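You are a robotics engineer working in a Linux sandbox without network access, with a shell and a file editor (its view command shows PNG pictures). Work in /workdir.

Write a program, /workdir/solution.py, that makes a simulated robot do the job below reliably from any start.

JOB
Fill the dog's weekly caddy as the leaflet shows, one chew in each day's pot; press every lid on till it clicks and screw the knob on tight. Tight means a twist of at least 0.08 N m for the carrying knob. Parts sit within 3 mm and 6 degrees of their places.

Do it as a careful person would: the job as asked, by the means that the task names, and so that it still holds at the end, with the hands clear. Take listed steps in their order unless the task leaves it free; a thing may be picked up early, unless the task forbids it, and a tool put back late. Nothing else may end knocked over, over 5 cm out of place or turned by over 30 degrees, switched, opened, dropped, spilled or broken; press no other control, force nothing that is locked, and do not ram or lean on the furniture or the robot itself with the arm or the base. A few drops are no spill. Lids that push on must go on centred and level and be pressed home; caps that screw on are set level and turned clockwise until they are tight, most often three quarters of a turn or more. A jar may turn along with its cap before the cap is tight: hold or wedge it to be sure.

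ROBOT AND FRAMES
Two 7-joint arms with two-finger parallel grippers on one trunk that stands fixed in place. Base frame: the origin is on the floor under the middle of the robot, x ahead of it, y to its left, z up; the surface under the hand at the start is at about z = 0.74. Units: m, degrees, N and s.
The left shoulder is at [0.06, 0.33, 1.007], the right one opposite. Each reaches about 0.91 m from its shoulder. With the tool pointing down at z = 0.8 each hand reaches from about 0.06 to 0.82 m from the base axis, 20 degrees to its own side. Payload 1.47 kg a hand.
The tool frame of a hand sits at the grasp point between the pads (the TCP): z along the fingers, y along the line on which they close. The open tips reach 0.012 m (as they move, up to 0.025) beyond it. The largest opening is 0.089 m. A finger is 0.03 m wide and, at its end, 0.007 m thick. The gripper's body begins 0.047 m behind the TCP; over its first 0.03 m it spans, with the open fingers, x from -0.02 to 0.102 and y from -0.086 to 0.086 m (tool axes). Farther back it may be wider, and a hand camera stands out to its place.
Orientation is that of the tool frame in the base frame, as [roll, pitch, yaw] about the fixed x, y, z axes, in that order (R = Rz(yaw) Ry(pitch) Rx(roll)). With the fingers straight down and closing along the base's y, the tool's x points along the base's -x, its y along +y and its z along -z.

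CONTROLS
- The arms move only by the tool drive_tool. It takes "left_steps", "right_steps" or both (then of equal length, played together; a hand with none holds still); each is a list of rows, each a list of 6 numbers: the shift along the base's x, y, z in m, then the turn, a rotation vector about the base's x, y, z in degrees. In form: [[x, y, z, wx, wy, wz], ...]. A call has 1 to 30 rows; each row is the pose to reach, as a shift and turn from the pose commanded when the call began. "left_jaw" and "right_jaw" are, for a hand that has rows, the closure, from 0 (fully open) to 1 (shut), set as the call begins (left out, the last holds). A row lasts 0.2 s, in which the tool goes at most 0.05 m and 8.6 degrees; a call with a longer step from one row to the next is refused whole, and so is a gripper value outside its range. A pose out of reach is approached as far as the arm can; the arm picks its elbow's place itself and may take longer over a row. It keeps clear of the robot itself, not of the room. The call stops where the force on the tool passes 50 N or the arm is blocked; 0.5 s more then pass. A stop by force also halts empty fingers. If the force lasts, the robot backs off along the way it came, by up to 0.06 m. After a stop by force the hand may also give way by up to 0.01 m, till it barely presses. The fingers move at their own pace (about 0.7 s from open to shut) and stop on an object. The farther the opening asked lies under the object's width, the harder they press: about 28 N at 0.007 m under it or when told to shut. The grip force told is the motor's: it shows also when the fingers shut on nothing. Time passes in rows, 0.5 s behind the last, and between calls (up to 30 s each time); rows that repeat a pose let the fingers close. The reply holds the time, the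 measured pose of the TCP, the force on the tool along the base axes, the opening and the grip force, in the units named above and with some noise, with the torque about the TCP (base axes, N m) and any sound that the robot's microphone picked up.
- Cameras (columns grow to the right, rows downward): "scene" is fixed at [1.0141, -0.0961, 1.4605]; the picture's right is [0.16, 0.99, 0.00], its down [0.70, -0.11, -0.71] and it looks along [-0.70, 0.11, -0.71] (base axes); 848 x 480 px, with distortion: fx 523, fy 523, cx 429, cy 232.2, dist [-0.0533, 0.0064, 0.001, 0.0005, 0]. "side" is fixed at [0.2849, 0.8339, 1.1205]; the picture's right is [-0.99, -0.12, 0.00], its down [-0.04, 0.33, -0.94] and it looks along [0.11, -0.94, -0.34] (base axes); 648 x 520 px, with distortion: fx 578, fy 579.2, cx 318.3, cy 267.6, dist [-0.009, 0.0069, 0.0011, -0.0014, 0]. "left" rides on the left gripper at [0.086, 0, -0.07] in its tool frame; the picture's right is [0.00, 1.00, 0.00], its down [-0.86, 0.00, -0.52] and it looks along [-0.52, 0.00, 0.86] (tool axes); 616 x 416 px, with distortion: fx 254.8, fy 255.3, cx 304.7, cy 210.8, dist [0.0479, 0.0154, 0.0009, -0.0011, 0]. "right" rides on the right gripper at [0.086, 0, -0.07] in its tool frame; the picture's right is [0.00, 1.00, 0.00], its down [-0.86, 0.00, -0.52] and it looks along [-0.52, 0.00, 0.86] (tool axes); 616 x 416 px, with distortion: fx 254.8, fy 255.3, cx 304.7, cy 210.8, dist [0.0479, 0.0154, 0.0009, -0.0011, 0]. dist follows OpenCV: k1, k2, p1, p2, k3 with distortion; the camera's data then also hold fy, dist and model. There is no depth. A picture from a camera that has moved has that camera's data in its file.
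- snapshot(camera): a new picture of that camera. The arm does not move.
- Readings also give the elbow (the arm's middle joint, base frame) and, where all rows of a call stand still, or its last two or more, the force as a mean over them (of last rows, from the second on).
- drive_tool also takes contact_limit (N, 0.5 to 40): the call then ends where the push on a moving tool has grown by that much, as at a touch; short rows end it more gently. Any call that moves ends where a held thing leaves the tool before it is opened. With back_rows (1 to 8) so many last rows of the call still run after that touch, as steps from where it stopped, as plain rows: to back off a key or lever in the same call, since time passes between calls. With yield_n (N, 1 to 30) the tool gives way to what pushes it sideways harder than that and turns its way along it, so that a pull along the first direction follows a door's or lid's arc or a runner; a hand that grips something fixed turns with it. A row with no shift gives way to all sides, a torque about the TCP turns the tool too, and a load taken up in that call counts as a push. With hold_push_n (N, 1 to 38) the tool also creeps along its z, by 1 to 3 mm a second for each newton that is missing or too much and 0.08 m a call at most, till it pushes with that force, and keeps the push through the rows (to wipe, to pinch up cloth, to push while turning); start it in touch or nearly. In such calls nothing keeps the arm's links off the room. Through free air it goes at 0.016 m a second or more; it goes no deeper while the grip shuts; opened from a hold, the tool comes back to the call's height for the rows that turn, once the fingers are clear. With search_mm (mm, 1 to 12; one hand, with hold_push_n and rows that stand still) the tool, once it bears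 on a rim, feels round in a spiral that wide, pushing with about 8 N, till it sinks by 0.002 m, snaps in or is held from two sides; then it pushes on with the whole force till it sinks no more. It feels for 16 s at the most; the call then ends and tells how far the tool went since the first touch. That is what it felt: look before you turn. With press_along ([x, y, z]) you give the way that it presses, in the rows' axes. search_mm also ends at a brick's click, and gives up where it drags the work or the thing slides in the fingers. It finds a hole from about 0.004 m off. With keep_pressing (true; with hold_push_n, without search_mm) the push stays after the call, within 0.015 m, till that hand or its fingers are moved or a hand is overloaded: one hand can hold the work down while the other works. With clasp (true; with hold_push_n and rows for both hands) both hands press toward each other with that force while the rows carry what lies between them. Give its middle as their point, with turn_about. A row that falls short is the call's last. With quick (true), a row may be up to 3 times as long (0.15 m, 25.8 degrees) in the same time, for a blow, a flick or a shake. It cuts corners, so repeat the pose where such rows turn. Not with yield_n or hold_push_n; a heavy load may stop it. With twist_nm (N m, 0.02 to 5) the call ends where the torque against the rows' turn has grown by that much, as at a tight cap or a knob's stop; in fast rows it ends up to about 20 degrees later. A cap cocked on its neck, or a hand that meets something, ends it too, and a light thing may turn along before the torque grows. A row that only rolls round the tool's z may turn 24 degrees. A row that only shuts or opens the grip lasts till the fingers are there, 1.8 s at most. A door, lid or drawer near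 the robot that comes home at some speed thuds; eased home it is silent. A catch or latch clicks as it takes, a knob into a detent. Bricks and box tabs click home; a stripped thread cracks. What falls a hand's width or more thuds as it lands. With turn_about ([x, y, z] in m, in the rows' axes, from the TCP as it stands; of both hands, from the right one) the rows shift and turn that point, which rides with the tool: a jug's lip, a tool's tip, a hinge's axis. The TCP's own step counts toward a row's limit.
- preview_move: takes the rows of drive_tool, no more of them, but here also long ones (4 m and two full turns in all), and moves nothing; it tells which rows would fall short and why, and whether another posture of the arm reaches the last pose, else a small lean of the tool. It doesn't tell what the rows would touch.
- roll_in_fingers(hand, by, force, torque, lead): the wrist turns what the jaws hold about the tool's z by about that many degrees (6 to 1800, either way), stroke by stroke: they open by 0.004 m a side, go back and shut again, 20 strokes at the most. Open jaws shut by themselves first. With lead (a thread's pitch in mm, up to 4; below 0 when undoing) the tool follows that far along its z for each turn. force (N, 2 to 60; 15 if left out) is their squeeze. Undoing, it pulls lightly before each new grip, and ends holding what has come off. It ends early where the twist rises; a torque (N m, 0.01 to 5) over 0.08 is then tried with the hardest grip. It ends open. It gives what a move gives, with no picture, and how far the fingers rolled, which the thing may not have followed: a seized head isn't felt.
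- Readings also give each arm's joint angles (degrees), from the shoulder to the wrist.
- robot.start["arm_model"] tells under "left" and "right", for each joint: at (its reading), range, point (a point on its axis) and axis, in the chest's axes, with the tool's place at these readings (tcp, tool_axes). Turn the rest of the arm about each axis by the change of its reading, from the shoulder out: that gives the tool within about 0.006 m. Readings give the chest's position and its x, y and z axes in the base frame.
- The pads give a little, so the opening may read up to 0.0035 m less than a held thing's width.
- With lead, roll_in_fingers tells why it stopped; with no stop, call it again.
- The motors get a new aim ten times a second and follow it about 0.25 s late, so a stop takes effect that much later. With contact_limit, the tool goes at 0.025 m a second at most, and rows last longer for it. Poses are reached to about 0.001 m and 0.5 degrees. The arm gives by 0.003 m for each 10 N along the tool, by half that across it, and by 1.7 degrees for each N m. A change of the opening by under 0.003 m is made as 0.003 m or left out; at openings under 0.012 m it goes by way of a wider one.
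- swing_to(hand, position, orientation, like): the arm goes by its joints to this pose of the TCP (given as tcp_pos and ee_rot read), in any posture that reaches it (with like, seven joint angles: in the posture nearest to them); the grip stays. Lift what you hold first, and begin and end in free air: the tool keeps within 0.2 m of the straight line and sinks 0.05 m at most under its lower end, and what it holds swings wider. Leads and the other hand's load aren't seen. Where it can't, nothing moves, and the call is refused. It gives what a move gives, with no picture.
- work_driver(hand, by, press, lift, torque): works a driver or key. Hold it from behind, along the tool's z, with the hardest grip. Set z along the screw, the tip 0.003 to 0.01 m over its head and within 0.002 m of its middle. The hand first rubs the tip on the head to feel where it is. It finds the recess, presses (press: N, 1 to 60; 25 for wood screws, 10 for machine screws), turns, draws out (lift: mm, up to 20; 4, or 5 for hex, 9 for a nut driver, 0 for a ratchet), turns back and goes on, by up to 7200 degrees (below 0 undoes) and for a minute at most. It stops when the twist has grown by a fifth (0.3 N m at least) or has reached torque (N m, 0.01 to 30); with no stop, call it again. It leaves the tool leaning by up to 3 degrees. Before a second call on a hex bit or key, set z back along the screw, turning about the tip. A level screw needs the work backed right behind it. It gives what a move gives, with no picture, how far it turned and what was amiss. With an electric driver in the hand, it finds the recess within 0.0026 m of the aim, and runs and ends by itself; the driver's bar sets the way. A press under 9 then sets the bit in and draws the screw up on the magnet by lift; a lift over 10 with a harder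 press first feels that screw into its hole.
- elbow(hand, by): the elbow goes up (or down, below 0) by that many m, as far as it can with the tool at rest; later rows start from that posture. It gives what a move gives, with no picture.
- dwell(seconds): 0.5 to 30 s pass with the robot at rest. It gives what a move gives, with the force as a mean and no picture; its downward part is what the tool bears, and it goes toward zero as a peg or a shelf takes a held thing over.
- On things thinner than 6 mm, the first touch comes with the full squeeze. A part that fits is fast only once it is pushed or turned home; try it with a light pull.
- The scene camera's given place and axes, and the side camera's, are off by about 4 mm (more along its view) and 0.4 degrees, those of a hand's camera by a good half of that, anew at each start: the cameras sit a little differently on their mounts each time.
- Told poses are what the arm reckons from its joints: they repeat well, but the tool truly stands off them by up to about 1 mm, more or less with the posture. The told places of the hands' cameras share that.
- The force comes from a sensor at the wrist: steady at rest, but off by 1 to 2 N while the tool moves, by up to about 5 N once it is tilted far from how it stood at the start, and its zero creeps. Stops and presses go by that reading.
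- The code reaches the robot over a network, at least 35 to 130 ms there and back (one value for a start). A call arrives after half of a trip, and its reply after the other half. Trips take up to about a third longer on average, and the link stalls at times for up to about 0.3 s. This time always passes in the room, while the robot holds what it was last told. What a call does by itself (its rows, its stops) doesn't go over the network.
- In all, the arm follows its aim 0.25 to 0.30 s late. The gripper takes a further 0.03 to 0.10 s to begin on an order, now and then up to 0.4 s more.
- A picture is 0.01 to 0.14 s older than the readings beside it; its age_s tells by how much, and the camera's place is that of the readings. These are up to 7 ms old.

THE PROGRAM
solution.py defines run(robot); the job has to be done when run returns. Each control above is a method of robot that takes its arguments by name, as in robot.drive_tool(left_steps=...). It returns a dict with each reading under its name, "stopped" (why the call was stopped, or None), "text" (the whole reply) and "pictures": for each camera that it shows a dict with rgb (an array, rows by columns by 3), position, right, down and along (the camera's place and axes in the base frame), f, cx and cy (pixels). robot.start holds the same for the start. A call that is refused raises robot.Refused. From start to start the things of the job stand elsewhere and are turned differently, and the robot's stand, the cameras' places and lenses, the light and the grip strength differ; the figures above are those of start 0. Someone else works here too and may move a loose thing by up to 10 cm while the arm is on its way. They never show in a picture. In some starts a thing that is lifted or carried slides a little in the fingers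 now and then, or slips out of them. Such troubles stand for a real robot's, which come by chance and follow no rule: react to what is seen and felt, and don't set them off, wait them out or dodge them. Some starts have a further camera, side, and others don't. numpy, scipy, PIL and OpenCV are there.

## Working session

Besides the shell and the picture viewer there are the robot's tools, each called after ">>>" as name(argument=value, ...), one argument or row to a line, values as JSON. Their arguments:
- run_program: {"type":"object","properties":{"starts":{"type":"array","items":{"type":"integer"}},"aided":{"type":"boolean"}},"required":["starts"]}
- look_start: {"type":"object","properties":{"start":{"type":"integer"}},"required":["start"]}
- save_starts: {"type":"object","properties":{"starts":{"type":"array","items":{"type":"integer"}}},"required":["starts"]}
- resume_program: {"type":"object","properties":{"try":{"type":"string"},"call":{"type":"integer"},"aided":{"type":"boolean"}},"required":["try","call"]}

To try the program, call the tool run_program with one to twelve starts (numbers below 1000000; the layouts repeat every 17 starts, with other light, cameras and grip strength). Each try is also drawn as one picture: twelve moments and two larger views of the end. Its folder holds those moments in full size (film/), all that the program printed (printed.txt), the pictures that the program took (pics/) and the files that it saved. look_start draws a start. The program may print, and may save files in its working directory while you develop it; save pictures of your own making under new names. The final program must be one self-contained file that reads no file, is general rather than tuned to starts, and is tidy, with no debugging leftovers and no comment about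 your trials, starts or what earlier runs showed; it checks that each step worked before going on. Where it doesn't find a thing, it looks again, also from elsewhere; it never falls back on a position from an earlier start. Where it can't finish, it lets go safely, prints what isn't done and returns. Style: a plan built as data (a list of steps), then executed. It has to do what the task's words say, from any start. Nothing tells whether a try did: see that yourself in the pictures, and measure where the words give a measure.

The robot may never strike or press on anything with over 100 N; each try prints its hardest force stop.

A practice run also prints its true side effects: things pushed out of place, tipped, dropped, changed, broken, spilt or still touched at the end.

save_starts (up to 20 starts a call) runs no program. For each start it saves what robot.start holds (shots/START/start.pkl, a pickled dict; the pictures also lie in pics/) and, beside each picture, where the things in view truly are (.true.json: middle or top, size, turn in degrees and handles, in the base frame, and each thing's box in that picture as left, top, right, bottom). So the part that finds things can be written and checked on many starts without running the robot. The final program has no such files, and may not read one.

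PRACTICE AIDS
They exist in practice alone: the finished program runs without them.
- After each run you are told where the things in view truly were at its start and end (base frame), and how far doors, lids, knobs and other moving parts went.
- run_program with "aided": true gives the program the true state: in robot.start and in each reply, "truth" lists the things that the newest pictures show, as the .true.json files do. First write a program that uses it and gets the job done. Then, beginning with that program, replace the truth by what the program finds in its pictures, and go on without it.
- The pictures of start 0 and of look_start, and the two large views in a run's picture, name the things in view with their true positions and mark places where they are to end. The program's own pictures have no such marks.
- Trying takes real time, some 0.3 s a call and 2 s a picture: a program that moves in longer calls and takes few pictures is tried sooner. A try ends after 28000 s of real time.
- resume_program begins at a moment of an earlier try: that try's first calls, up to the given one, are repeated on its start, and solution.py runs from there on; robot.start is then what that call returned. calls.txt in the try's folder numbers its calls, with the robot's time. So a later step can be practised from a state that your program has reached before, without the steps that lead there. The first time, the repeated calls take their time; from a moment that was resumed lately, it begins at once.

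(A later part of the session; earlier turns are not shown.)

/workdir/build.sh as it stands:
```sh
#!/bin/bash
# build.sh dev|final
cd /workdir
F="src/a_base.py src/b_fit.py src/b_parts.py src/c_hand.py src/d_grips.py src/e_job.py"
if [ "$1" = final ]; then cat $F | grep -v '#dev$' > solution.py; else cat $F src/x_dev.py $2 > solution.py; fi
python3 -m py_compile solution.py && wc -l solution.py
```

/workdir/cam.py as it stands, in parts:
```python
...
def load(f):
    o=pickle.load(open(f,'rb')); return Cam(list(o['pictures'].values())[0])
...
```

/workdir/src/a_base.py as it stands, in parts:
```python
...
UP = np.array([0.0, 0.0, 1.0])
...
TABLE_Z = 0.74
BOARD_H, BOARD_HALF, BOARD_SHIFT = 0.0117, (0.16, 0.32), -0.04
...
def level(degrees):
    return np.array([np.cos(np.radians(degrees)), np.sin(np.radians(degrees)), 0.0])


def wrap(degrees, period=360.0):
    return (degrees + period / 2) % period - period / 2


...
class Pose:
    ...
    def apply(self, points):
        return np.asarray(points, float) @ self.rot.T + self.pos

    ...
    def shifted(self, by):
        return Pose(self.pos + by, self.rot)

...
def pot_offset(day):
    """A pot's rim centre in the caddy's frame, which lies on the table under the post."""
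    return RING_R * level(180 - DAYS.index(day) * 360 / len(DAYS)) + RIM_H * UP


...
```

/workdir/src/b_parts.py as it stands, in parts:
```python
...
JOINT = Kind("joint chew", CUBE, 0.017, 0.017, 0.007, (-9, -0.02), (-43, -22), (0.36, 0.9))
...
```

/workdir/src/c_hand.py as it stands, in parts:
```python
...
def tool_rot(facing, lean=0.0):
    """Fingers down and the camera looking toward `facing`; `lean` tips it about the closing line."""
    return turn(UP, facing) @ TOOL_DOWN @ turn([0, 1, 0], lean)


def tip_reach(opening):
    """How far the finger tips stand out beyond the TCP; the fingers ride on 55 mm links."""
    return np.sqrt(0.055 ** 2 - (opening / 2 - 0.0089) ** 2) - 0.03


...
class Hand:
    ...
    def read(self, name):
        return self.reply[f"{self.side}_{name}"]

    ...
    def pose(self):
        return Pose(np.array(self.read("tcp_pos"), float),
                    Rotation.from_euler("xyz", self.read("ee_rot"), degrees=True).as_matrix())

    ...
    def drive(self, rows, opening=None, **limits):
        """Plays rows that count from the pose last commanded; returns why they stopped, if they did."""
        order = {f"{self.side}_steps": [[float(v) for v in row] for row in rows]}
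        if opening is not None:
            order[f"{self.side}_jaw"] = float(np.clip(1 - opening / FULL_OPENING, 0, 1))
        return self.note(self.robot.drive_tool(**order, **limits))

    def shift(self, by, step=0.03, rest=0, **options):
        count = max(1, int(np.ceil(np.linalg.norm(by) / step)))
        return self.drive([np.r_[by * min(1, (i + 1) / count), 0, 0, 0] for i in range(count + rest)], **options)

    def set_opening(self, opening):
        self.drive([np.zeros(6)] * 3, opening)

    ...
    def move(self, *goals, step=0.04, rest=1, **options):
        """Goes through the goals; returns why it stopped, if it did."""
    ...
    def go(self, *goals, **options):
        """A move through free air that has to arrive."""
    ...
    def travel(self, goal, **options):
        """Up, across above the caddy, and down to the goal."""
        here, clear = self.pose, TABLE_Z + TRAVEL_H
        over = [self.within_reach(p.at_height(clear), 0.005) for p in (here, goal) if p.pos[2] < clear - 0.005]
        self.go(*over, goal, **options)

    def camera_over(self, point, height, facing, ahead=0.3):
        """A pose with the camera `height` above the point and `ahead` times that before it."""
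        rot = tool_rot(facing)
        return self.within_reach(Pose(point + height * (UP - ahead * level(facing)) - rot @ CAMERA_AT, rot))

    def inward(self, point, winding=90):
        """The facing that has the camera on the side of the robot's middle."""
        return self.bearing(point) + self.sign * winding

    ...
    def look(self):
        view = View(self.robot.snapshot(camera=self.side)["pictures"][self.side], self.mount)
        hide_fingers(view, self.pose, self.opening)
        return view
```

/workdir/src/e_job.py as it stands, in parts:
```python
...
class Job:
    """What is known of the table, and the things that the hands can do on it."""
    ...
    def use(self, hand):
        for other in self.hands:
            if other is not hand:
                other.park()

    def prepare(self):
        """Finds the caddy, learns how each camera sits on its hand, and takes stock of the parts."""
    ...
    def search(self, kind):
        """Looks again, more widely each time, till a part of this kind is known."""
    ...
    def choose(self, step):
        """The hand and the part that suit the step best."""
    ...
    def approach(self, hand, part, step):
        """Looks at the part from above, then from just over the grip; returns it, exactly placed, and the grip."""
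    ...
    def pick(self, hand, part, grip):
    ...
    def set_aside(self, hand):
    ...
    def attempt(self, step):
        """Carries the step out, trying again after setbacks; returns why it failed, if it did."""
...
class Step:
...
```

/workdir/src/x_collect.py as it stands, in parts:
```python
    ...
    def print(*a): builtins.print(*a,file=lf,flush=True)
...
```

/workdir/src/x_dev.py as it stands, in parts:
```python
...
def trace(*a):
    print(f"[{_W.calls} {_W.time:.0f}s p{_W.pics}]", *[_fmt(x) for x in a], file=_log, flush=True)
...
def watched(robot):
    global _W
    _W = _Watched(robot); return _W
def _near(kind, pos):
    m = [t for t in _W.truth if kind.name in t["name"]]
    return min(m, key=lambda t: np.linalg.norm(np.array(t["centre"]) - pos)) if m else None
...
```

```bash
cd /workdir && ls start0 start0/pics runs/010_start1 runs/010_start1/film; python3 -c "
import json
d=json.load(open('shots/0/pics/000_scene.true.json'))
print(d.keys())
for t in d['things'][:30]: print(t)
for k in d:
    if k!='things': print(k,d[k])
"; grep -h "RESULT [A-E] " runs/010_*/log.txt | sed 's/\[\[\[0.*//' | awk '{print $5,$6,$8,$10,$11,$12,$14,$16}' | sort | column -c 200
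```

```text
runs/010_start1:
calls.txt
film
film.png
log.txt
meta.pkl
pics
printed.txt
replies.txt
solution.py

runs/010_start1/film:
00_0s.png
01_27s.png
02_63s.png
03_85s.png
04_108s.png
05_155s.png
06_196s.png
07_275s.png
08_341s.png
09_424s.png
10_634s.png
11_671s.png

start0:
pics

start0/pics:
000_left.json
000_left.png
000_right.json
000_right.png
000_scene.json
000_scene.png
000_side.json
000_side.png
dict_keys(['time_s', 'things'])
{'name': 'joint chew', 'centre': [0.369, -0.041, 0.76], 'size': [0.017, 0.017, 0.017], 'yaw': -76.0, 'tilt': 0, 'foot_top_z': [0.752, 0.769], 'box': [396, 250, 407, 263]}
{'name': 'probiotic chew', 'centre': [0.355, 0.233, 0.76], 'size': [0.017, 0.017, 0.017], 'yaw': 16.0, 'tilt': 0, 'foot_top_z': [0.752, 0.769], 'box': [537, 228, 549, 240]}
{'name': 'salmon chew', 'centre': [0.459, 0.323, 0.76], 'size': [0.017, 0.017, 0.017], 'yaw': 117.0, 'tilt': 0, 'foot_top_z': [0.752, 0.769], 'box': [602, 261, 616, 275]}
{'name': 'joint chew', 'centre': [0.369, 0.194, 0.76], 'size': [0.017, 0.017, 0.017], 'yaw': -116.0, 'tilt': 0, 'foot_top_z': [0.752, 0.769], 'box': [520, 235, 531, 247]}
{'name': 'probiotic chew', 'centre': [0.552, 0.197, 0.76], 'size': [0.017, 0.017, 0.017], 'yaw': 98.0, 'tilt': 0, 'foot_top_z': [0.752, 0.769], 'box': [552, 312, 567, 327]}
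{'name': 'joint chew', 'centre': [0.342, 0.332, 0.76], 'size': [0.017, 0.017, 0.017], 'yaw': 69.0, 'tilt': 0, 'foot_top_z': [0.752, 0.769], 'box': [584, 218, 595, 229]}
{'name': 'salmon chew', 'centre': [0.28, -0.008, 0.749], 'size': [0.017, 0.017, 0.017], 'yaw': 96.0, 'tilt': 0, 'foot_top_z': [0.74, 0.757], 'box': [408, 220, 418, 230]}
{'name': 'window lid', 'centre': [0.297, -0.267, 0.758], 'size': [0.044, 0.044, 0.012], 'yaw': -113.0, 'tilt': 0, 'foot_top_z': [0.752, 0.764], 'box': [266, 234, 291, 254]}
{'name': 'window lid', 'centre': [0.48, -0.285, 0.758], 'size': [0.044, 0.044, 0.012], 'yaw': 24.0, 'tilt': 0, 'foot_top_z': [0.752, 0.764], 'box': [248, 311, 278, 337]}
{'name': 'window lid', 'centre': [0.289, 0.048, 0.755], 'size': [0.044, 0.044, 0.012], 'yaw': -92.0, 'tilt': 28, 'foot_top_z': [0.739, 0.772], 'box': [431, 217, 453, 229]}
{'name': 'window lid', 'centre': [0.366, -0.267, 0.758], 'size': [0.044, 0.044, 0.012], 'yaw': -177.0, 'tilt': 0, 'foot_top_z': [0.752, 0.764], 'box': [264, 260, 290, 283]}
{'name': 'window lid', 'centre': [0.563, -0.188, 0.758], 'size': [0.044, 0.044, 0.012], 'yaw': 177.0, 'tilt': 0, 'foot_top_z': [0.752, 0.764], 'box': [309, 346, 338, 374]}
{'name': 'window lid', 'centre': [0.446, -0.139, 0.758], 'size': [0.044, 0.044, 0.012], 'yaw': 102.0, 'tilt': 0, 'foot_top_z': [0.752, 0.764], 'box': [337, 284, 364, 309]}
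{'name': 'window lid', 'centre': [0.288, -0.099, 0.755], 'size': [0.044, 0.044, 0.012], 'yaw': -133.0, 'tilt': 27, 'foot_top_z': [0.736, 0.775], 'box': [355, 225, 379, 238]}
{'name': 'carrying knob', 'centre': [0.522, 0.253, 0.767], 'size': [0.034, 0.034, 0.03], 'yaw': 82.0, 'tilt': 0, 'foot_top_z': [0.752, 0.782], 'box': [576, 286, 598, 309]}
{'name': 'weekly chew caddy', 'centre': [0.495, 0.03, 0.783], 'size': [0.184, 0.184, 0.063], 'yaw': -90.0, 'tilt': 0, 'foot_top_z': [0.752, 0.815], 'box': [398, 257, 509, 356]}
time_s 0.0bash: column: command not found
```

View /workdir/start0/pics/000_scene.png

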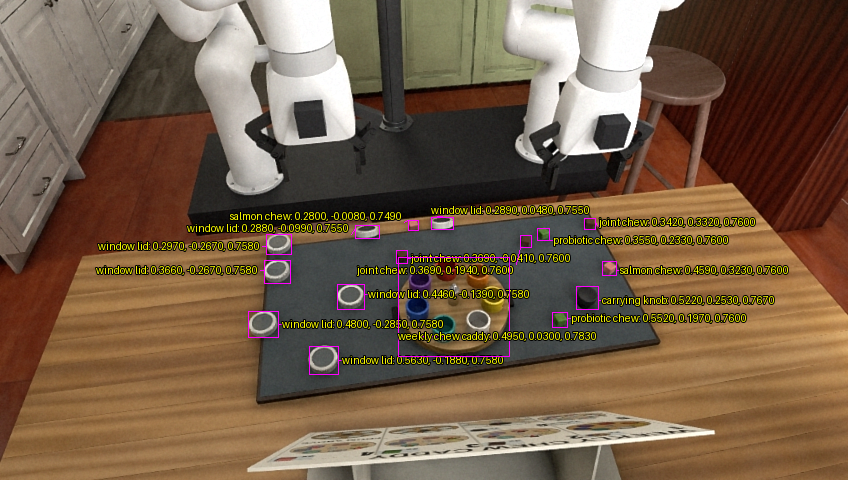

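```bash
cd /workdir && python3 - <<'E'
import re,glob,numpy as np
for f in sorted(glob.glob('runs/010_*/log.txt')):
    L=open(f).read().splitlines(); rel=None; out=[]
    for l in L:
        if '] release' in l: rel=l
        m=re.search(r'RESULT ([A-E]) (\w+) lean (\S+) true \[\[(.*?)\] tilt (\S+) yaw (\S+) ',l)
        if m:
            p=[float(x) for x in m[4].split(',')]
            r=re.search(r'\[\[([-\d., ]*?)\] tilt (\S+) yaw (\S+) ',rel)
            out.append(f"{m[1]}{m[2]}({p[0]:.0f},{p[1]:.0f},{p[2]-778:.0f})t{m[5]} {r[3] if r else '?'}>{m[6]}")
    print(f[9:16],' '.join(out))
E
grep -n "" runs/010_start3/replies.txt | sed -n 20,42p | cut -c1-260
```

```text
start1/ AMon(0,-3,0)t0 90>86 CThu(0,1,0)t0 0>-7 ESat(1,0,0)t0 0>-2 ATue(2,-1,0)t0 90>75 BFri(0,3,0)t90 155>43 CWed(1,1,0)t0 -180>179 DSun(-1,2,0)t0 -90>-90
start10 DMon(-1,3,0)t0 90>94 EThu(-1,-1,0)t0 0>-3 ASat(-1,3,0)t0 -90>-89 BTue(-1,-2,0)t0 -90>-97 CFri(-3,-2,0)t0 0>0 DWed(-1,1,0)t0 0>0 ESun(1,2,0)t0 91>90
start13 BMon(-3,2,0)t90 -1>3 CThu(-2,2,0)t0 1>20 ESat(1,-1,0)t0 90>92 ATue(-1,4,0)t0 90>96 BFri(-3,2,0)t0 0>1 CWed(2,-1,0)t0 180>164 DSun(-2,0,0)t0 -180>170
start15 EMon(-2,1,0)t0 90>117 AThu(1,-2,0)t0 -90>-90 BSat(4,0,0)t0 -91>-87 CTue(-1,-0,0)t0 -89>-90 DFri(-1,-0,0)t0 180>-160 EWed(-0,1,0)t0 90>90 ASun(1,2,0)t0 0>-13
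start19 EMon(-109,93,-18)t0 63>63 AThu(0,-1,0)t0 0>7 BSat(3,0,0)t0 -180>-174 DTue(-2,-1,0)t0 -91>-112 EFri(0,1,0)t0 -180>178 AWed(-0,-0,0)t0 0>-1 BSun(-2,1,0)t0 90>99
start3/ BMon(-1,-2,0)t0 -180>176 CThu(1,0,0)t0 90>94 DSat(-1,-2,0)t0 -90>-91 ETue(-0,4,0)t0 180>177 AFri(0,-3,0)t90 -90>-89 BWed(1,1,0)t0 0>0 CSun(-3,2,0)t0 -179>-166
start4/ DMon(0,-4,0)t0 0>2 EThu(1,3,0)t90 2>-143 BSat(-2,3,0)t0 -180>178 CTue(-3,2,0)t0 -90>-90 DFri(-2,1,0)t0 90>97 EWed(-0,1,0)t0 -180>-180 ASun(3,-1,0)t0 -180>177
start5/ DMon(-1,3,0)t0 -90>-89 EThu(-4,0,0)t0 89>87 ASat(1,0,0)t0 -90>-87 BTue(-3,-2,0)t0 0>0 CFri(1,1,0)t0 -90>-76 DWed(2,-1,0)t0 90>88 ESun(3,-1,0)t0 0>-1
start6/ DMon(-3,-2,0)t180 -90>-84 EThu(1,-2,0)t0 -90>-91 ASat(-0,0,0)t0 91>79 BTue(-0,-0,0)t0 -180>179 EFri(3,-0,0)t90 4>43 AWed(1,-1,0)t0 180>168 BSun(2,0,0)t0 0>-25
start8/ EMon(-1,-1,0)t0 180>-180 AThu(-2,-1,0)t0 -90>-92 BSat(5,-1,0)t90 90>92 CTue(-1,3,0)t0 -91>-96 DFri(-5,-0,0)t90 0>-27 EWed(-0,-1,0)t0 -90>-89 ASun(-3,-1,0)t0 -90>-91
20:32 drive_tool right {} [0.4325, -0.1202, 0.8647] [-179.9, 0.4, 89.9] [0.1, 0.2, -0.2] [-0.03, 0.02, 0.0] 0.0172 21.2 [-28.3, 1.3, 57.9, 134.4, -2.0, 45.3, -58.9] None None
21:34 drive_tool right {} [0.4313, -0.1195, 0.8389] [179.8, -0.4, 89.9] [0.2, 0.3, -0.1] [-0.05, 0.03, 0.0] 0.0172 21.2 [-27.3, 5.9, 56.7, 136.5, -7.2, 40.2, -55.1] None None
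22:35 drive_tool right {'contact_limit': 6} [0.4318, -0.1213, 0.8196] [180.0, 0.1, 89.9] [0.2, 0.1, -0.2] [-0.01, 0.04, 0.0] 0.0172 21.4 [-28.0, 11.0, 57.0, 136.7, -15.1, 38.3, -49.5] None None
23:37 drive_tool right {'right_jaw': 0.7184684684684685} [0.4319, -0.1213, 0.8196] [180.0, 0.1, 89.9] [0.2, 0.2, -0.1] [-0.03, 0.04, 0.0] 0.0252 0.1 [-28.0, 11.0, 57.0, 136.6, -15.1, 38.3, -49.5] None None
24:38 drive_tool right {} [0.432, -0.1213, 0.8494] [179.9, 0.0, 89.9] [0.1, 0.2, 0.1] [-0.03, 0.02, 0.01] 0.0252 0.1 [-31.3, 4.3, 60.8, 135.7, -5.7, 42.3, -56.3] None None
25:39 drive_tool right {} [0.4322, -0.1899, 0.8685] [180.0, 0.0, 89.9] [0.1, 0.0, 0.0] [-0.01, 0.03, 0.0] 0.0252 0.0 [-33.5, -8.8, 53.9, 140.2, 10.1, 45.4, -77.0] None None
26:41 drive_tool right {'right_jaw': 0.6509009009009009} [0.3607, -0.0974, 0.8697] [-179.8, -0.3, 152.7] [0.1, 0.0, -0.1] [-0.01, 0.02, 0.01] 0.0312 0.0 [-15.0, -13.7, 52.4, 143.1, 15.2, 46.7, -126.8] None None
27:43 drive_tool right {} [0.3003, -0.0645, 0.8398] [-179.8, 0.1, 65.1] [0.2, 0.4, 0.0] [-0.05, 0.02, 0.01] 0.0312 0.1 [-24.6, -28.0, 73.6, 147.6, 37.6, 47.8, -45.6] None None
28:45 drive_tool right {} [0.3, -0.0649, 0.8084] [179.7, 0.1, 65.1] [0.0, 0.0, 0.0] [-0.01, 0.01, 0.0] 0.0312 0.0 [-32.2, -24.0, 83.8, 149.2, 38.1, 40.2, -45.2] None None
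29:46 drive_tool right {'contact_limit': 5} [0.3004, -0.0646, 0.789] [-179.9, 0.1, 65.6] [0.2, 0.1, 0.0] [-0.01, 0.04, 0.0] 0.0312 0.1 [-40.5, -21.1, 92.8, 149.6, 38.2, 35.7, -45.7] None None
30:47 drive_tool right {'right_jaw': 0.8873873873873874} [0.3004, -0.0646, 0.789] [-179.9, 0.1, 65.6] [0.1, 0.1, 0.0] [-0.01, 0.02, 0.0] 0.0168 21.2 [-40.4, -21.1, 92.7, 149.6, 38.2, 35.7, -45.8] None None
31:48 drive_tool right {} [0.3002, -0.0654, 0.8044] [-179.9, 0.1, 65.6] [0.7, 0.2, 0.1] [-0.05, 0.1, 0.0] 0.0168 21.2 [-33.7, -22.4, 85.1, 149.4, 37.3, 39.0, -45.3] None None
32:49 drive_tool right {} [0.5544, -0.0926, 0.8636] [179.9, -0.3, -0.2] [0.3, 0.2, 0.1] [-0.03, 0.04, 0.0] 0.0168 21.0 [-99.2, -42.8, 112.4, 104.4, 44.1, 64.1, -2.5] None None
33:51 drive_tool right {} [0.5525, -0.0915, 0.8403] [-179.9, 0.2, -0.2] [0.2, 0.3, 0.0] [-0.04, 0.04, 0.0] 0.0168 21.2 [-100.5, -44.5, 114.6, 105.2, 46.2, 62.3, -3.6] None None
34:52 drive_tool right {'contact_limit': 6} [0.5545, -0.0906, 0.8206] [-179.9, 0.2, -0.2] [0.4, 0.4, 0.9] [-0.01, 0.04, 0.01] 0.0168 21.1 [-101.8, -46.4, 116.7, 105.2, 48.2, 60.5, -4.5] None None
35:54 drive_tool right {'right_jaw': 0.8310810810810811} [0.5545, -0.0907, 0.8207] [-179.9, 0.2, 0.3] [0.3, 0.1, 0.4] [-0.03, 0.04, 0.0] 0.0168 16.9 [-101.9, -46.3, 116.7, 105.2, 48.1, 60.5, -5.0] None None
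36:55 drive_tool right {'right_jaw': 0.786036036036036} [0.5545, -0.0907, 0.8207] [-179.9, 0.2, 0.3] [0.3, 0.2, 0.2] [-0.03, 0.05, 0.0] 0.0192 0.1 [-101.9, -46.3, 116.7, 105.2, 48.1, 60.5, -5.0] None None
37:56 drive_tool right {} [0.5544, -0.0905, 0.85] [-179.9, 0.2, 0.3] [0.2, -0.2, 0.0] [0.01, 0.04, -0.01] 0.0192 0.1 [-100.3, -44.2, 113.8, 104.3, 45.6, 63.5, -3.7] None None
38:57 drive_tool right {} [0.4835, -0.0913, 0.8691] [179.9, -0.2, -0.2] [0.0, 0.5, 0.2] [-0.08, 0.01, 0.01] 0.0192 0.1 [-80.7, -36.1, 102.1, 119.2, 41.6, 59.6, 0.3] None None
39:59 drive_tool right {} [0.34, -0.4403, 0.9898] [179.8, 0.2, 68.2] [0.0, 0.4, 0.1] [-0.05, 0.02, 0.0] 0.0192 0.0 [-46.4, -37.6, 20.4, 144.0, 12.8, 71.9, -102.1] None None
40:60 drive_tool left {'left_jaw': 0.6509009009009009} [0.538, 0.1944, 0.8692] [-179.8, 0.1, -128.2] [0.4, -0.4, 0.5] [0.06, 0.05, 0.0] 0.0308 0.0 [-53.2, 43.5, 80.4, 116.0, -48.6, 64.9, -79.0] None None
41:62 drive_tool left {} [0.4969, 0.1414, 0.8392] [179.9, 0.1, -107.1] [0.1, -0.4, 0.5] [0.06, 0.0, 0.01] 0.0308 0.1 [-46.4, 39.0, 76.3, 122.3, -46.8, 57.4, -51.0] None None
42:64 drive_tool left {} [0.4967, 0.1412, 0.8093] [-180.0, 0.1, -108.7] [0.2, -0.2, 0.6] [0.02, 0.02, 0.01] 0.0308 0.1 [-43.1, 41.1, 71.4, 123.0, -50.4, 54.2, -50.5] None None
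```

```bash
cd /workdir
cat > src/x_exp2.py <<'E'

def _true(kind, pos):
    t = _near(kind, pos)
    return t and (np.array(t["centre"]), t["yaw"], t["tilt"])
def corner_pose(point, facing, lean, opening):
    rot = tool_rot(facing, lean)
    return Pose(point - rot @ np.array([-0.015, 0, tip_reach(opening)]), rot)
def run(robot):
    robot = watched(robot)
    job = Job(robot); job.prepare()
    seed = int(abs(robot.start["left_tcp_pos"][0]) * 1e4) + int(robot.start["pictures"]["scene"]["position"][0] * 1e4)
    step = Step(Job.fill, JOINT, "Mon")
    hand, part = job.choose(step); job.use(hand)
    part, grip, direct = job.approach(hand, part, step); job.pick(hand, part, grip)
    hand.go(grip.pick.shifted(-0.015 * grip.pick.axis), step=0.008)
    job.set_aside(hand)
    pos = job.parts[-1].pose.pos
    tip = tip_reach(0.017)
    hand.travel(hand.camera_over(pos, 0.14, hand.inward(pos, 120), 0.2)); hand.look()
    for h in (0.0005, 0.003, 0.006, 0.009, 0.013, 0.006, 0.009, 0.013):
        c, yaw, tilt = _true(JOINT, pos); pos = c
        facing = min(yaw + np.arange(0, 360, 90), key=lambda f: abs(wrap(f - hand.inward(pos, 120))))
        g = Pose(np.r_[c[:2], TABLE_Z + BOARD_H + 0.010 + tip], tool_rot(facing))
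        hand.go(g.shifted(0.02 * UP), opening=0.031); hand.go(g, step=0.01); hand.set_opening(0.010)
        hand.go(g.shifted(h * UP), rest=2); hand.look(); a = _true(JOINT, pos)
        hand.set_opening(0.027); hand.go(g.shifted(0.03 * UP)); hand.look(); b = _true(JOINT, pos)
        trace("DROP", h, a[0], a[1], "->", b[0] - a[0], "dyaw", wrap(b[1] - a[1]), "tilt", a[2], b[2])
    job.parts[-1].pose = Pose(b[0])
    assert job.attempt(step) is None
    hand = min(job.hands, key=lambda h: h.pose.pos[2])
    caddy = hand.caddy
    pot = caddy.apply(pot_offset("Mon"))
    lean = (45, 35)[seed % 2]; opening = (0.0, 0.006)[seed // 2 % 2]
    facing = hand.inward(pot, 115)
    trace("SETUP", hand.side, lean, opening, facing, pot)
    hand.set_opening(opening)
    hand.travel(corner_pose(pot + 0.03 * UP, facing, lean, opening)); hand.look()
    def state(): return _true(JOINT, pot)
    X, Y = level(facing), level(facing + 90)
    for kind, press in (("y", 0.002), ("x", 0.002), ("turn", 0.002), ("y", 0.005), ("x", 0.005), ("turn", 0.005), ("y", 0.002), ("turn", -0.002)):
        c, yaw, tilt = state(); off = (c - pot) * [1, 1, 0]
        by, spin = np.zeros(3), 0
        if kind == "turn": spin = 20 * np.sign(press)
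        else:
            d = X if kind == "x" else Y
            by = -d * 0.003 * (1 if off @ d > 0 else -1)
        at = pot + 0.5 * off - 0.3 * by
        start = corner_pose(at + 0.002 * UP, facing, lean, opening)
        hand.go(start, step=0.01)
        hand.move(start.shifted(-0.014 * UP), step=0.002, contact_limit=5)
        corner = lambda: hand.pose.apply([-0.015, 0, tip_reach(opening)]) - pot
        t0 = corner(); f0 = hand.read("force")
        hand.shift(-abs(press) * UP, rest=2); t1 = corner(); f1 = hand.read("force")
        about = (hand.pose.rot @ np.array([-0.015, 0, tip_reach(opening)])).tolist()
        hand.drive([np.r_[by * t, 0, 0, spin * t] for t in (0.2, 0.4, 0.6, 0.8, 1, 1, 1)], turn_about=about); t2 = corner(); f2 = hand.read("force")
        hand.shift(0.012 * UP, 0.004)
        hand.go(corner_pose(pot + 0.03 * UP, facing, lean, opening)); hand.look()
        c2, yaw2, tilt2 = state()
        trace("DRAG", kind, press, "by", by, spin, "off", off, yaw, "moved", c2 - c, "dyaw", wrap(yaw2 - yaw), "tilt", tilt, tilt2, "touch", t0, f0, t1, f1, t2, f2)
    pot = caddy.apply(pot_offset("Sun" if hand.side == "right" else "Tue"))
    for op in (0.017, 0.012):
        hand.set_opening(op)
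        start = corner_pose(pot + 0.003 * UP, facing, 45, op)
        hand.go(start.shifted(0.03 * UP)); hand.go(start, step=0.01)
        hand.move(start.shifted(-0.02 * UP), step=0.002, contact_limit=5)
        trace("ENTER", hand.opening, hand.pose.apply([-0.015, 0, tip_reach(op)]) - pot, hand.read("force"), hand.reply["stopped"])
        hand.look()
        hand.shift(0.03 * UP)
E
./build.sh dev src/x_exp2.py
```

```text
1327 solution.py
```

>>> run_program(
  starts=[0,3,5,8,10,4],
  aided=true,
)

```text
start 0: the program ran to its end; ended at 226 s after 188 calls; force stops 0; side effects: none; picture: runs/011_start0/film.png
truly, at the start (base frame, m): joint chew middle [0.369, -0.041, 0.76], turned -76.0 degrees; probiotic chew middle [0.355, 0.233, 0.76], turned 16.0 degrees; salmon chew middle [0.459, 0.323, 0.76], turned 117.0 degrees; joint chew middle [0.369, 0.194, 0.76], turned -116.0 degrees; probiotic chew middle [0.552, 0.197, 0.76], turned 98.0 degrees; joint chew middle [0.342, 0.332, 0.76], turned 69.0 degrees; salmon chew middle [0.28, -0.008, 0.749], turned 96.0 degrees; window lid middle [0.297, -0.267, 0.758], turned -113.0 degrees; window lid middle [0.48, -0.285, 0.758], turned 24.0 degrees; window lid middle [0.289, 0.048, 0.755], turned -92.0 degrees; window lid middle [0.366, -0.267, 0.758], turned -177.0 degrees; window lid middle [0.563, -0.188, 0.758], turned 177.0 degrees; window lid middle [0.446, -0.139, 0.758], turned 102.0 degrees; window lid middle [0.288, -0.099, 0.755], turned -133.0 degrees; carrying knob middle [0.522, 0.253, 0.767], turned 82.0 degrees; weekly chew caddy middle [0.495, 0.03, 0.783], turned -90.0 degrees
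truly, at the end (base frame, m): joint chew middle [0.43, 0.027, 0.778], turned -72.0 degrees; probiotic chew middle [0.355, 0.233, 0.76], turned 16.0 degrees; salmon chew middle [0.459, 0.323, 0.76], turned 117.0 degrees; joint chew middle [0.369, 0.194, 0.76], turned -116.0 degrees; probiotic chew middle [0.552, 0.197, 0.76], turned 98.0 degrees; joint chew middle [0.342, 0.332, 0.76], turned 69.0 degrees; salmon chew middle [0.28, -0.008, 0.749], turned 96.0 degrees; window lid middle [0.297, -0.267, 0.758], turned -113.0 degrees; window lid middle [0.48, -0.285, 0.758], turned 24.0 degrees; window lid middle [0.288, 0.048, 0.755], turned -92.0 degrees; window lid middle [0.366, -0.267, 0.758], turned -177.0 degrees; window lid middle [0.563, -0.188, 0.758], turned 177.0 degrees; window lid middle [0.446, -0.139, 0.758], turned 102.0 degrees; window lid middle [0.288, -0.099, 0.755], turned -133.0 degrees; carrying knob middle [0.522, 0.253, 0.767], turned 82.0 degrees; weekly chew caddy middle [0.494, 0.03, 0.783], turned -90.0 degrees

start 3: the program ran to its end; ended at 245 s after 188 calls; force stops 0; side effects: none; picture: runs/011_start3/film.png
truly, at the start (base frame, m): joint chew middle [0.35, -0.069, 0.76], turned -167.0 degrees; probiotic chew middle [0.396, 0.181, 0.76], turned -179.0 degrees; salmon chew middle [0.313, 0.066, 0.76], turned -23.0 degrees; joint chew middle [0.299, -0.066, 0.76], turned 154.0 degrees; probiotic chew middle [0.281, -0.224, 0.748], turned -68.0 degrees; joint chew middle [0.495, 0.141, 0.76], turned -109.0 degrees; salmon chew middle [0.325, 0.116, 0.76], turned 168.0 degrees; window lid middle [0.525, -0.262, 0.758], turned 75.0 degrees; window lid middle [0.584, -0.38, 0.758], turned 40.0 degrees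; window lid middle [0.299, -0.126, 0.758], turned 3.0 degrees; window lid middle [0.347, -0.243, 0.758], turned -47.0 degrees; window lid middle [0.355, -0.446, 0.756], turned -15.0 degrees; window lid middle [0.426, -0.452, 0.754], turned -158.0 degrees; window lid middle [0.549, 0.024, 0.758], turned 41.0 degrees; carrying knob middle [0.373, -0.331, 0.767], turned 27.0 degrees; weekly chew caddy middle [0.495, -0.12, 0.783], turned -90.0 degrees
truly, at the end (base frame, m): joint chew middle [0.434, -0.118, 0.778], turned 35.0 degrees; probiotic chew middle [0.396, 0.181, 0.76], turned -179.0 degrees; salmon chew middle [0.313, 0.066, 0.76], turned -23.0 degrees; joint chew middle [0.299, -0.066, 0.76], turned 154.0 degrees; probiotic chew middle [0.281, -0.224, 0.748], turned -68.0 degrees; joint chew middle [0.495, 0.141, 0.76], turned -109.0 degrees; salmon chew middle [0.325, 0.116, 0.76], turned 168.0 degrees; window lid middle [0.525, -0.262, 0.758], turned 75.0 degrees; window lid middle [0.584, -0.38, 0.758], turned 40.0 degrees; window lid middle [0.299, -0.126, 0.758], turned 3.0 degrees; window lid middle [0.347, -0.243, 0.758], turned -47.0 degrees; window lid middle [0.355, -0.446, 0.756], turned -15.0 degrees; window lid middle [0.426, -0.453, 0.754], turned -158.0 degrees; window lid middle [0.549, 0.024, 0.758], turned 41.0 degrees; carrying knob middle [0.373, -0.331, 0.767], turned 27.0 degrees; weekly chew caddy middle [0.496, -0.12, 0.783], turned -90.0 degrees

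start 5: the program ran to its end; ended at 245 s after 188 calls; force stops 0; side effects: none; picture: runs/011_start5/film.png
truly, at the start (base frame, m): joint chew middle [0.517, 0.082, 0.76], turned 44.0 degrees; probiotic chew middle [0.449, 0.063, 0.76], turned -36.0 degrees; salmon chew middle [0.575, 0.015, 0.76], turned 60.0 degrees; joint chew middle [0.296, -0.22, 0.76], turned -48.0 degrees; probiotic chew middle [0.325, 0.155, 0.76], turned -117.0 degrees; joint chew middle [0.393, 0.198, 0.76], turned -119.0 degrees; salmon chew middle [0.337, 0.084, 0.76], turned 12.0 degrees; window lid middle [0.291, -0.056, 0.757], turned -26.0 degrees; window lid middle [0.505, -0.444, 0.757], turned -26.0 degrees; window lid middle [0.587, -0.35, 0.758], turned -159.0 degrees; window lid middle [0.433, -0.317, 0.758], turned 37.0 degrees; window lid middle [0.38, -0.421, 0.758], turned -46.0 degrees; window lid middle [0.29, -0.325, 0.756], turned 109.0 degrees; window lid middle [0.505, -0.277, 0.758], turned 0.0 degrees; carrying knob middle [0.327, -0.133, 0.767], turned -175.0 degrees; weekly chew caddy middle [0.495, -0.12, 0.783], turned -90.0 degrees
truly, at the end (base frame, m): joint chew middle [0.517, 0.082, 0.76], turned 44.0 degrees; probiotic chew middle [0.449, 0.063, 0.76], turned -36.0 degrees; salmon chew middle [0.575, 0.015, 0.76], turned 60.0 degrees; joint chew middle [0.432, -0.122, 0.778], turned -73.0 degrees; probiotic chew middle [0.325, 0.155, 0.76], turned -117.0 degrees; joint chew middle [0.393, 0.198, 0.76], turned -119.0 degrees; salmon chew middle [0.337, 0.084, 0.76], turned 12.0 degrees; window lid middle [0.291, -0.056, 0.756], turned -26.0 degrees; window lid middle [0.505, -0.444, 0.757], turned -26.0 degrees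; window lid middle [0.587, -0.35, 0.758], turned -159.0 degrees; window lid middle [0.433, -0.317, 0.758], turned 37.0 degrees; window lid middle [0.38, -0.421, 0.758], turned -46.0 degrees; window lid middle [0.289, -0.325, 0.756], turned 109.0 degrees; window lid middle [0.505, -0.277, 0.758], turned 0.0 degrees; carrying knob middle [0.327, -0.133, 0.767], turned -175.0 degrees; weekly chew caddy middle [0.495, -0.12, 0.783], turned -90.0 degrees

start 8: the program ran to its end; ended at 226 s after 188 calls; force stops 0; side effects: none; picture: runs/011_start8/film.png
truly, at the start (base frame, m): joint chew middle [0.429, -0.034, 0.76], turned -171.0 degrees; probiotic chew middle [0.319, 0.158, 0.748], turned 66.0 degrees; salmon chew middle [0.568, 0.084, 0.76], turned -55.0 degrees; joint chew middle [0.359, -0.054, 0.76], turned -21.0 degrees; probiotic chew middle [0.439, 0.016, 0.76], turned -113.0 degrees; joint chew middle [0.319, -0.257, 0.748], turned 87.0 degrees; salmon chew middle [0.382, 0.029, 0.76], turned -92.0 degrees; window lid middle [0.395, -0.316, 0.758], turned -23.0 degrees; window lid middle [0.485, -0.275, 0.758], turned -90.0 degrees; window lid middle [0.653, -0.266, 0.758], turned -24.0 degrees; window lid middle [0.569, -0.426, 0.758], turned -8.0 degrees; window lid middle [0.571, -0.272, 0.758], turned 97.0 degrees; window lid middle [0.652, -0.37, 0.758], turned 56.0 degrees; window lid middle [0.623, 0.021, 0.758], turned 176.0 degrees; carrying knob middle [0.392, -0.102, 0.767], turned -127.0 degrees; weekly chew caddy middle [0.545, -0.12, 0.783], turned -90.0 degrees
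truly, at the end (base frame, m): joint chew middle [0.481, -0.121, 0.778], turned 165.0 degrees; probiotic chew middle [0.319, 0.158, 0.748], turned 66.0 degrees; salmon chew middle [0.568, 0.084, 0.76], turned -55.0 degrees; joint chew middle [0.359, -0.054, 0.76], turned -21.0 degrees; probiotic chew middle [0.439, 0.016, 0.76], turned -113.0 degrees; joint chew middle [0.319, -0.257, 0.748], turned 87.0 degrees; salmon chew middle [0.382, 0.029, 0.76], turned -92.0 degrees; window lid middle [0.395, -0.316, 0.758], turned -23.0 degrees; window lid middle [0.485, -0.275, 0.758], turned -90.0 degrees; window lid middle [0.653, -0.266, 0.758], turned -24.0 degrees; window lid middle [0.569, -0.426, 0.758], turned -8.0 degrees; window lid middle [0.571, -0.272, 0.758], turned 97.0 degrees; window lid middle [0.652, -0.37, 0.758], turned 56.0 degrees; window lid middle [0.623, 0.021, 0.758], turned 176.0 degrees; carrying knob middle [0.392, -0.102, 0.767], turned -127.0 degrees; weekly chew caddy middle [0.545, -0.12, 0.783], turned -90.0 degrees

start 10: the program ran to its end; ended at 225 s after 188 calls; force stops 0; side effects: none; picture: runs/011_start10/film.png
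truly, at the start (base frame, m): joint chew middle [0.4, -0.032, 0.76], turned 76.0 degrees; probiotic chew middle [0.432, 0.388, 0.76], turned 23.0 degrees; salmon chew middle [0.6, 0.296, 0.76], turned -7.0 degrees; joint chew middle [0.41, 0.199, 0.76], turned 2.0 degrees; probiotic chew middle [0.532, 0.255, 0.76], turned -104.0 degrees; joint chew middle [0.506, 0.415, 0.749], turned -15.0 degrees; salmon chew middle [0.531, 0.3, 0.76], turned 99.0 degrees; window lid middle [0.465, 0.239, 0.758], turned -24.0 degrees; window lid middle [0.514, -0.114, 0.758], turned 84.0 degrees; window lid middle [0.534, -0.186, 0.758], turned 53.0 degrees; window lid middle [0.422, -0.209, 0.758], turned -104.0 degrees; window lid middle [0.696, -0.109, 0.758], turned -124.0 degrees; window lid middle [0.679, -0.226, 0.758], turned 155.0 degrees; window lid middle [0.398, 0.05, 0.758], turned 112.0 degrees; carrying knob middle [0.599, -0.086, 0.767], turned 9.0 degrees; chew caddy parts board middle [0.555, 0.08, 0.75], turned -90.0 degrees
truly, at the end (base frame, m): joint chew middle [0.529, 0.081, 0.778], turned 100.0 degrees; probiotic chew middle [0.432, 0.388, 0.76], turned 23.0 degrees; salmon chew middle [0.6, 0.296, 0.76], turned -7.0 degrees; joint chew middle [0.41, 0.199, 0.76], turned 2.0 degrees; probiotic chew middle [0.532, 0.255, 0.76], turned -104.0 degrees; joint chew middle [0.506, 0.415, 0.749], turned -15.0 degrees; salmon chew middle [0.531, 0.3, 0.76], turned 99.0 degrees; window lid middle [0.465, 0.239, 0.758], turned -24.0 degrees; window lid middle [0.514, -0.114, 0.758], turned 84.0 degrees; window lid middle [0.534, -0.186, 0.758], turned 53.0 degrees; window lid middle [0.422, -0.209, 0.758], turned -104.0 degrees; window lid middle [0.696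, -0.109, 0.758], turned -124.0 degrees; window lid middle [0.679, -0.226, 0.758], turned 155.0 degrees; window lid middle [0.398, 0.05, 0.758], turned 112.0 degrees; carrying knob middle [0.599, -0.086, 0.767], turned 9.0 degrees; weekly chew caddy middle [0.595, 0.08, 0.783], turned -90.0 degrees

start 4: the program ran to its end; ended at 245 s after 188 calls; force stops 0; side effects: none; picture: runs/011_start4/film.png
truly, at the start (base frame, m): joint chew middle [0.424, 0.334, 0.76], turned -168.0 degrees; probiotic chew middle [0.648, 0.16, 0.76], turned -102.0 degrees; salmon chew middle [0.421, 0.101, 0.76], turned 130.0 degrees; joint chew middle [0.459, -0.078, 0.76], turned 21.0 degrees; probiotic chew middle [0.45, 0.002, 0.76], turned 66.0 degrees; joint chew middle [0.551, 0.377, 0.748], turned -87.0 degrees; salmon chew middle [0.424, 0.228, 0.76], turned 164.0 degrees; window lid middle [0.525, -0.211, 0.758], turned -38.0 degrees; window lid middle [0.425, -0.179, 0.758], turned 134.0 degrees; window lid middle [0.675, -0.18, 0.758], turned -85.0 degrees; window lid middle [0.392, -0.272, 0.755], turned 31.0 degrees; window lid middle [0.387, -0.023, 0.755], turned -162.0 degrees; window lid middle [0.596, -0.122, 0.758], turned -94.0 degrees; window lid middle [0.616, -0.285, 0.758], turned -76.0 degrees; carrying knob middle [0.381, 0.051, 0.755], turned 58.0 degrees; weekly chew caddy middle [0.595, 0.03, 0.783], turned -90.0 degrees
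truly, at the end (base frame, m): joint chew middle [0.424, 0.334, 0.76], turned -168.0 degrees; probiotic chew middle [0.648, 0.16, 0.76], turned -102.0 degrees; salmon chew middle [0.421, 0.101, 0.76], turned 130.0 degrees; joint chew middle [0.53, 0.032, 0.778], turned 11.0 degrees; probiotic chew middle [0.45, 0.002, 0.76], turned 66.0 degrees; joint chew middle [0.551, 0.377, 0.748], turned -87.0 degrees; salmon chew middle [0.424, 0.228, 0.76], turned 164.0 degrees; window lid middle [0.525, -0.211, 0.758], turned -38.0 degrees; window lid middle [0.464, -0.203, 0.758], turned 134.0 degrees; window lid middle [0.675, -0.18, 0.758], turned -85.0 degrees; window lid middle [0.392, -0.273, 0.755], turned 31.0 degrees; window lid middle [0.386, -0.023, 0.755], turned -162.0 degrees; window lid middle [0.596, -0.122, 0.758], turned -94.0 degrees; window lid middle [0.616, -0.285, 0.758], turned -76.0 degrees; carrying knob middle [0.381, 0.051, 0.755], turned 58.0 degrees; weekly chew caddy middle [0.595, 0.03, 0.783], turned -90.0 degrees
```

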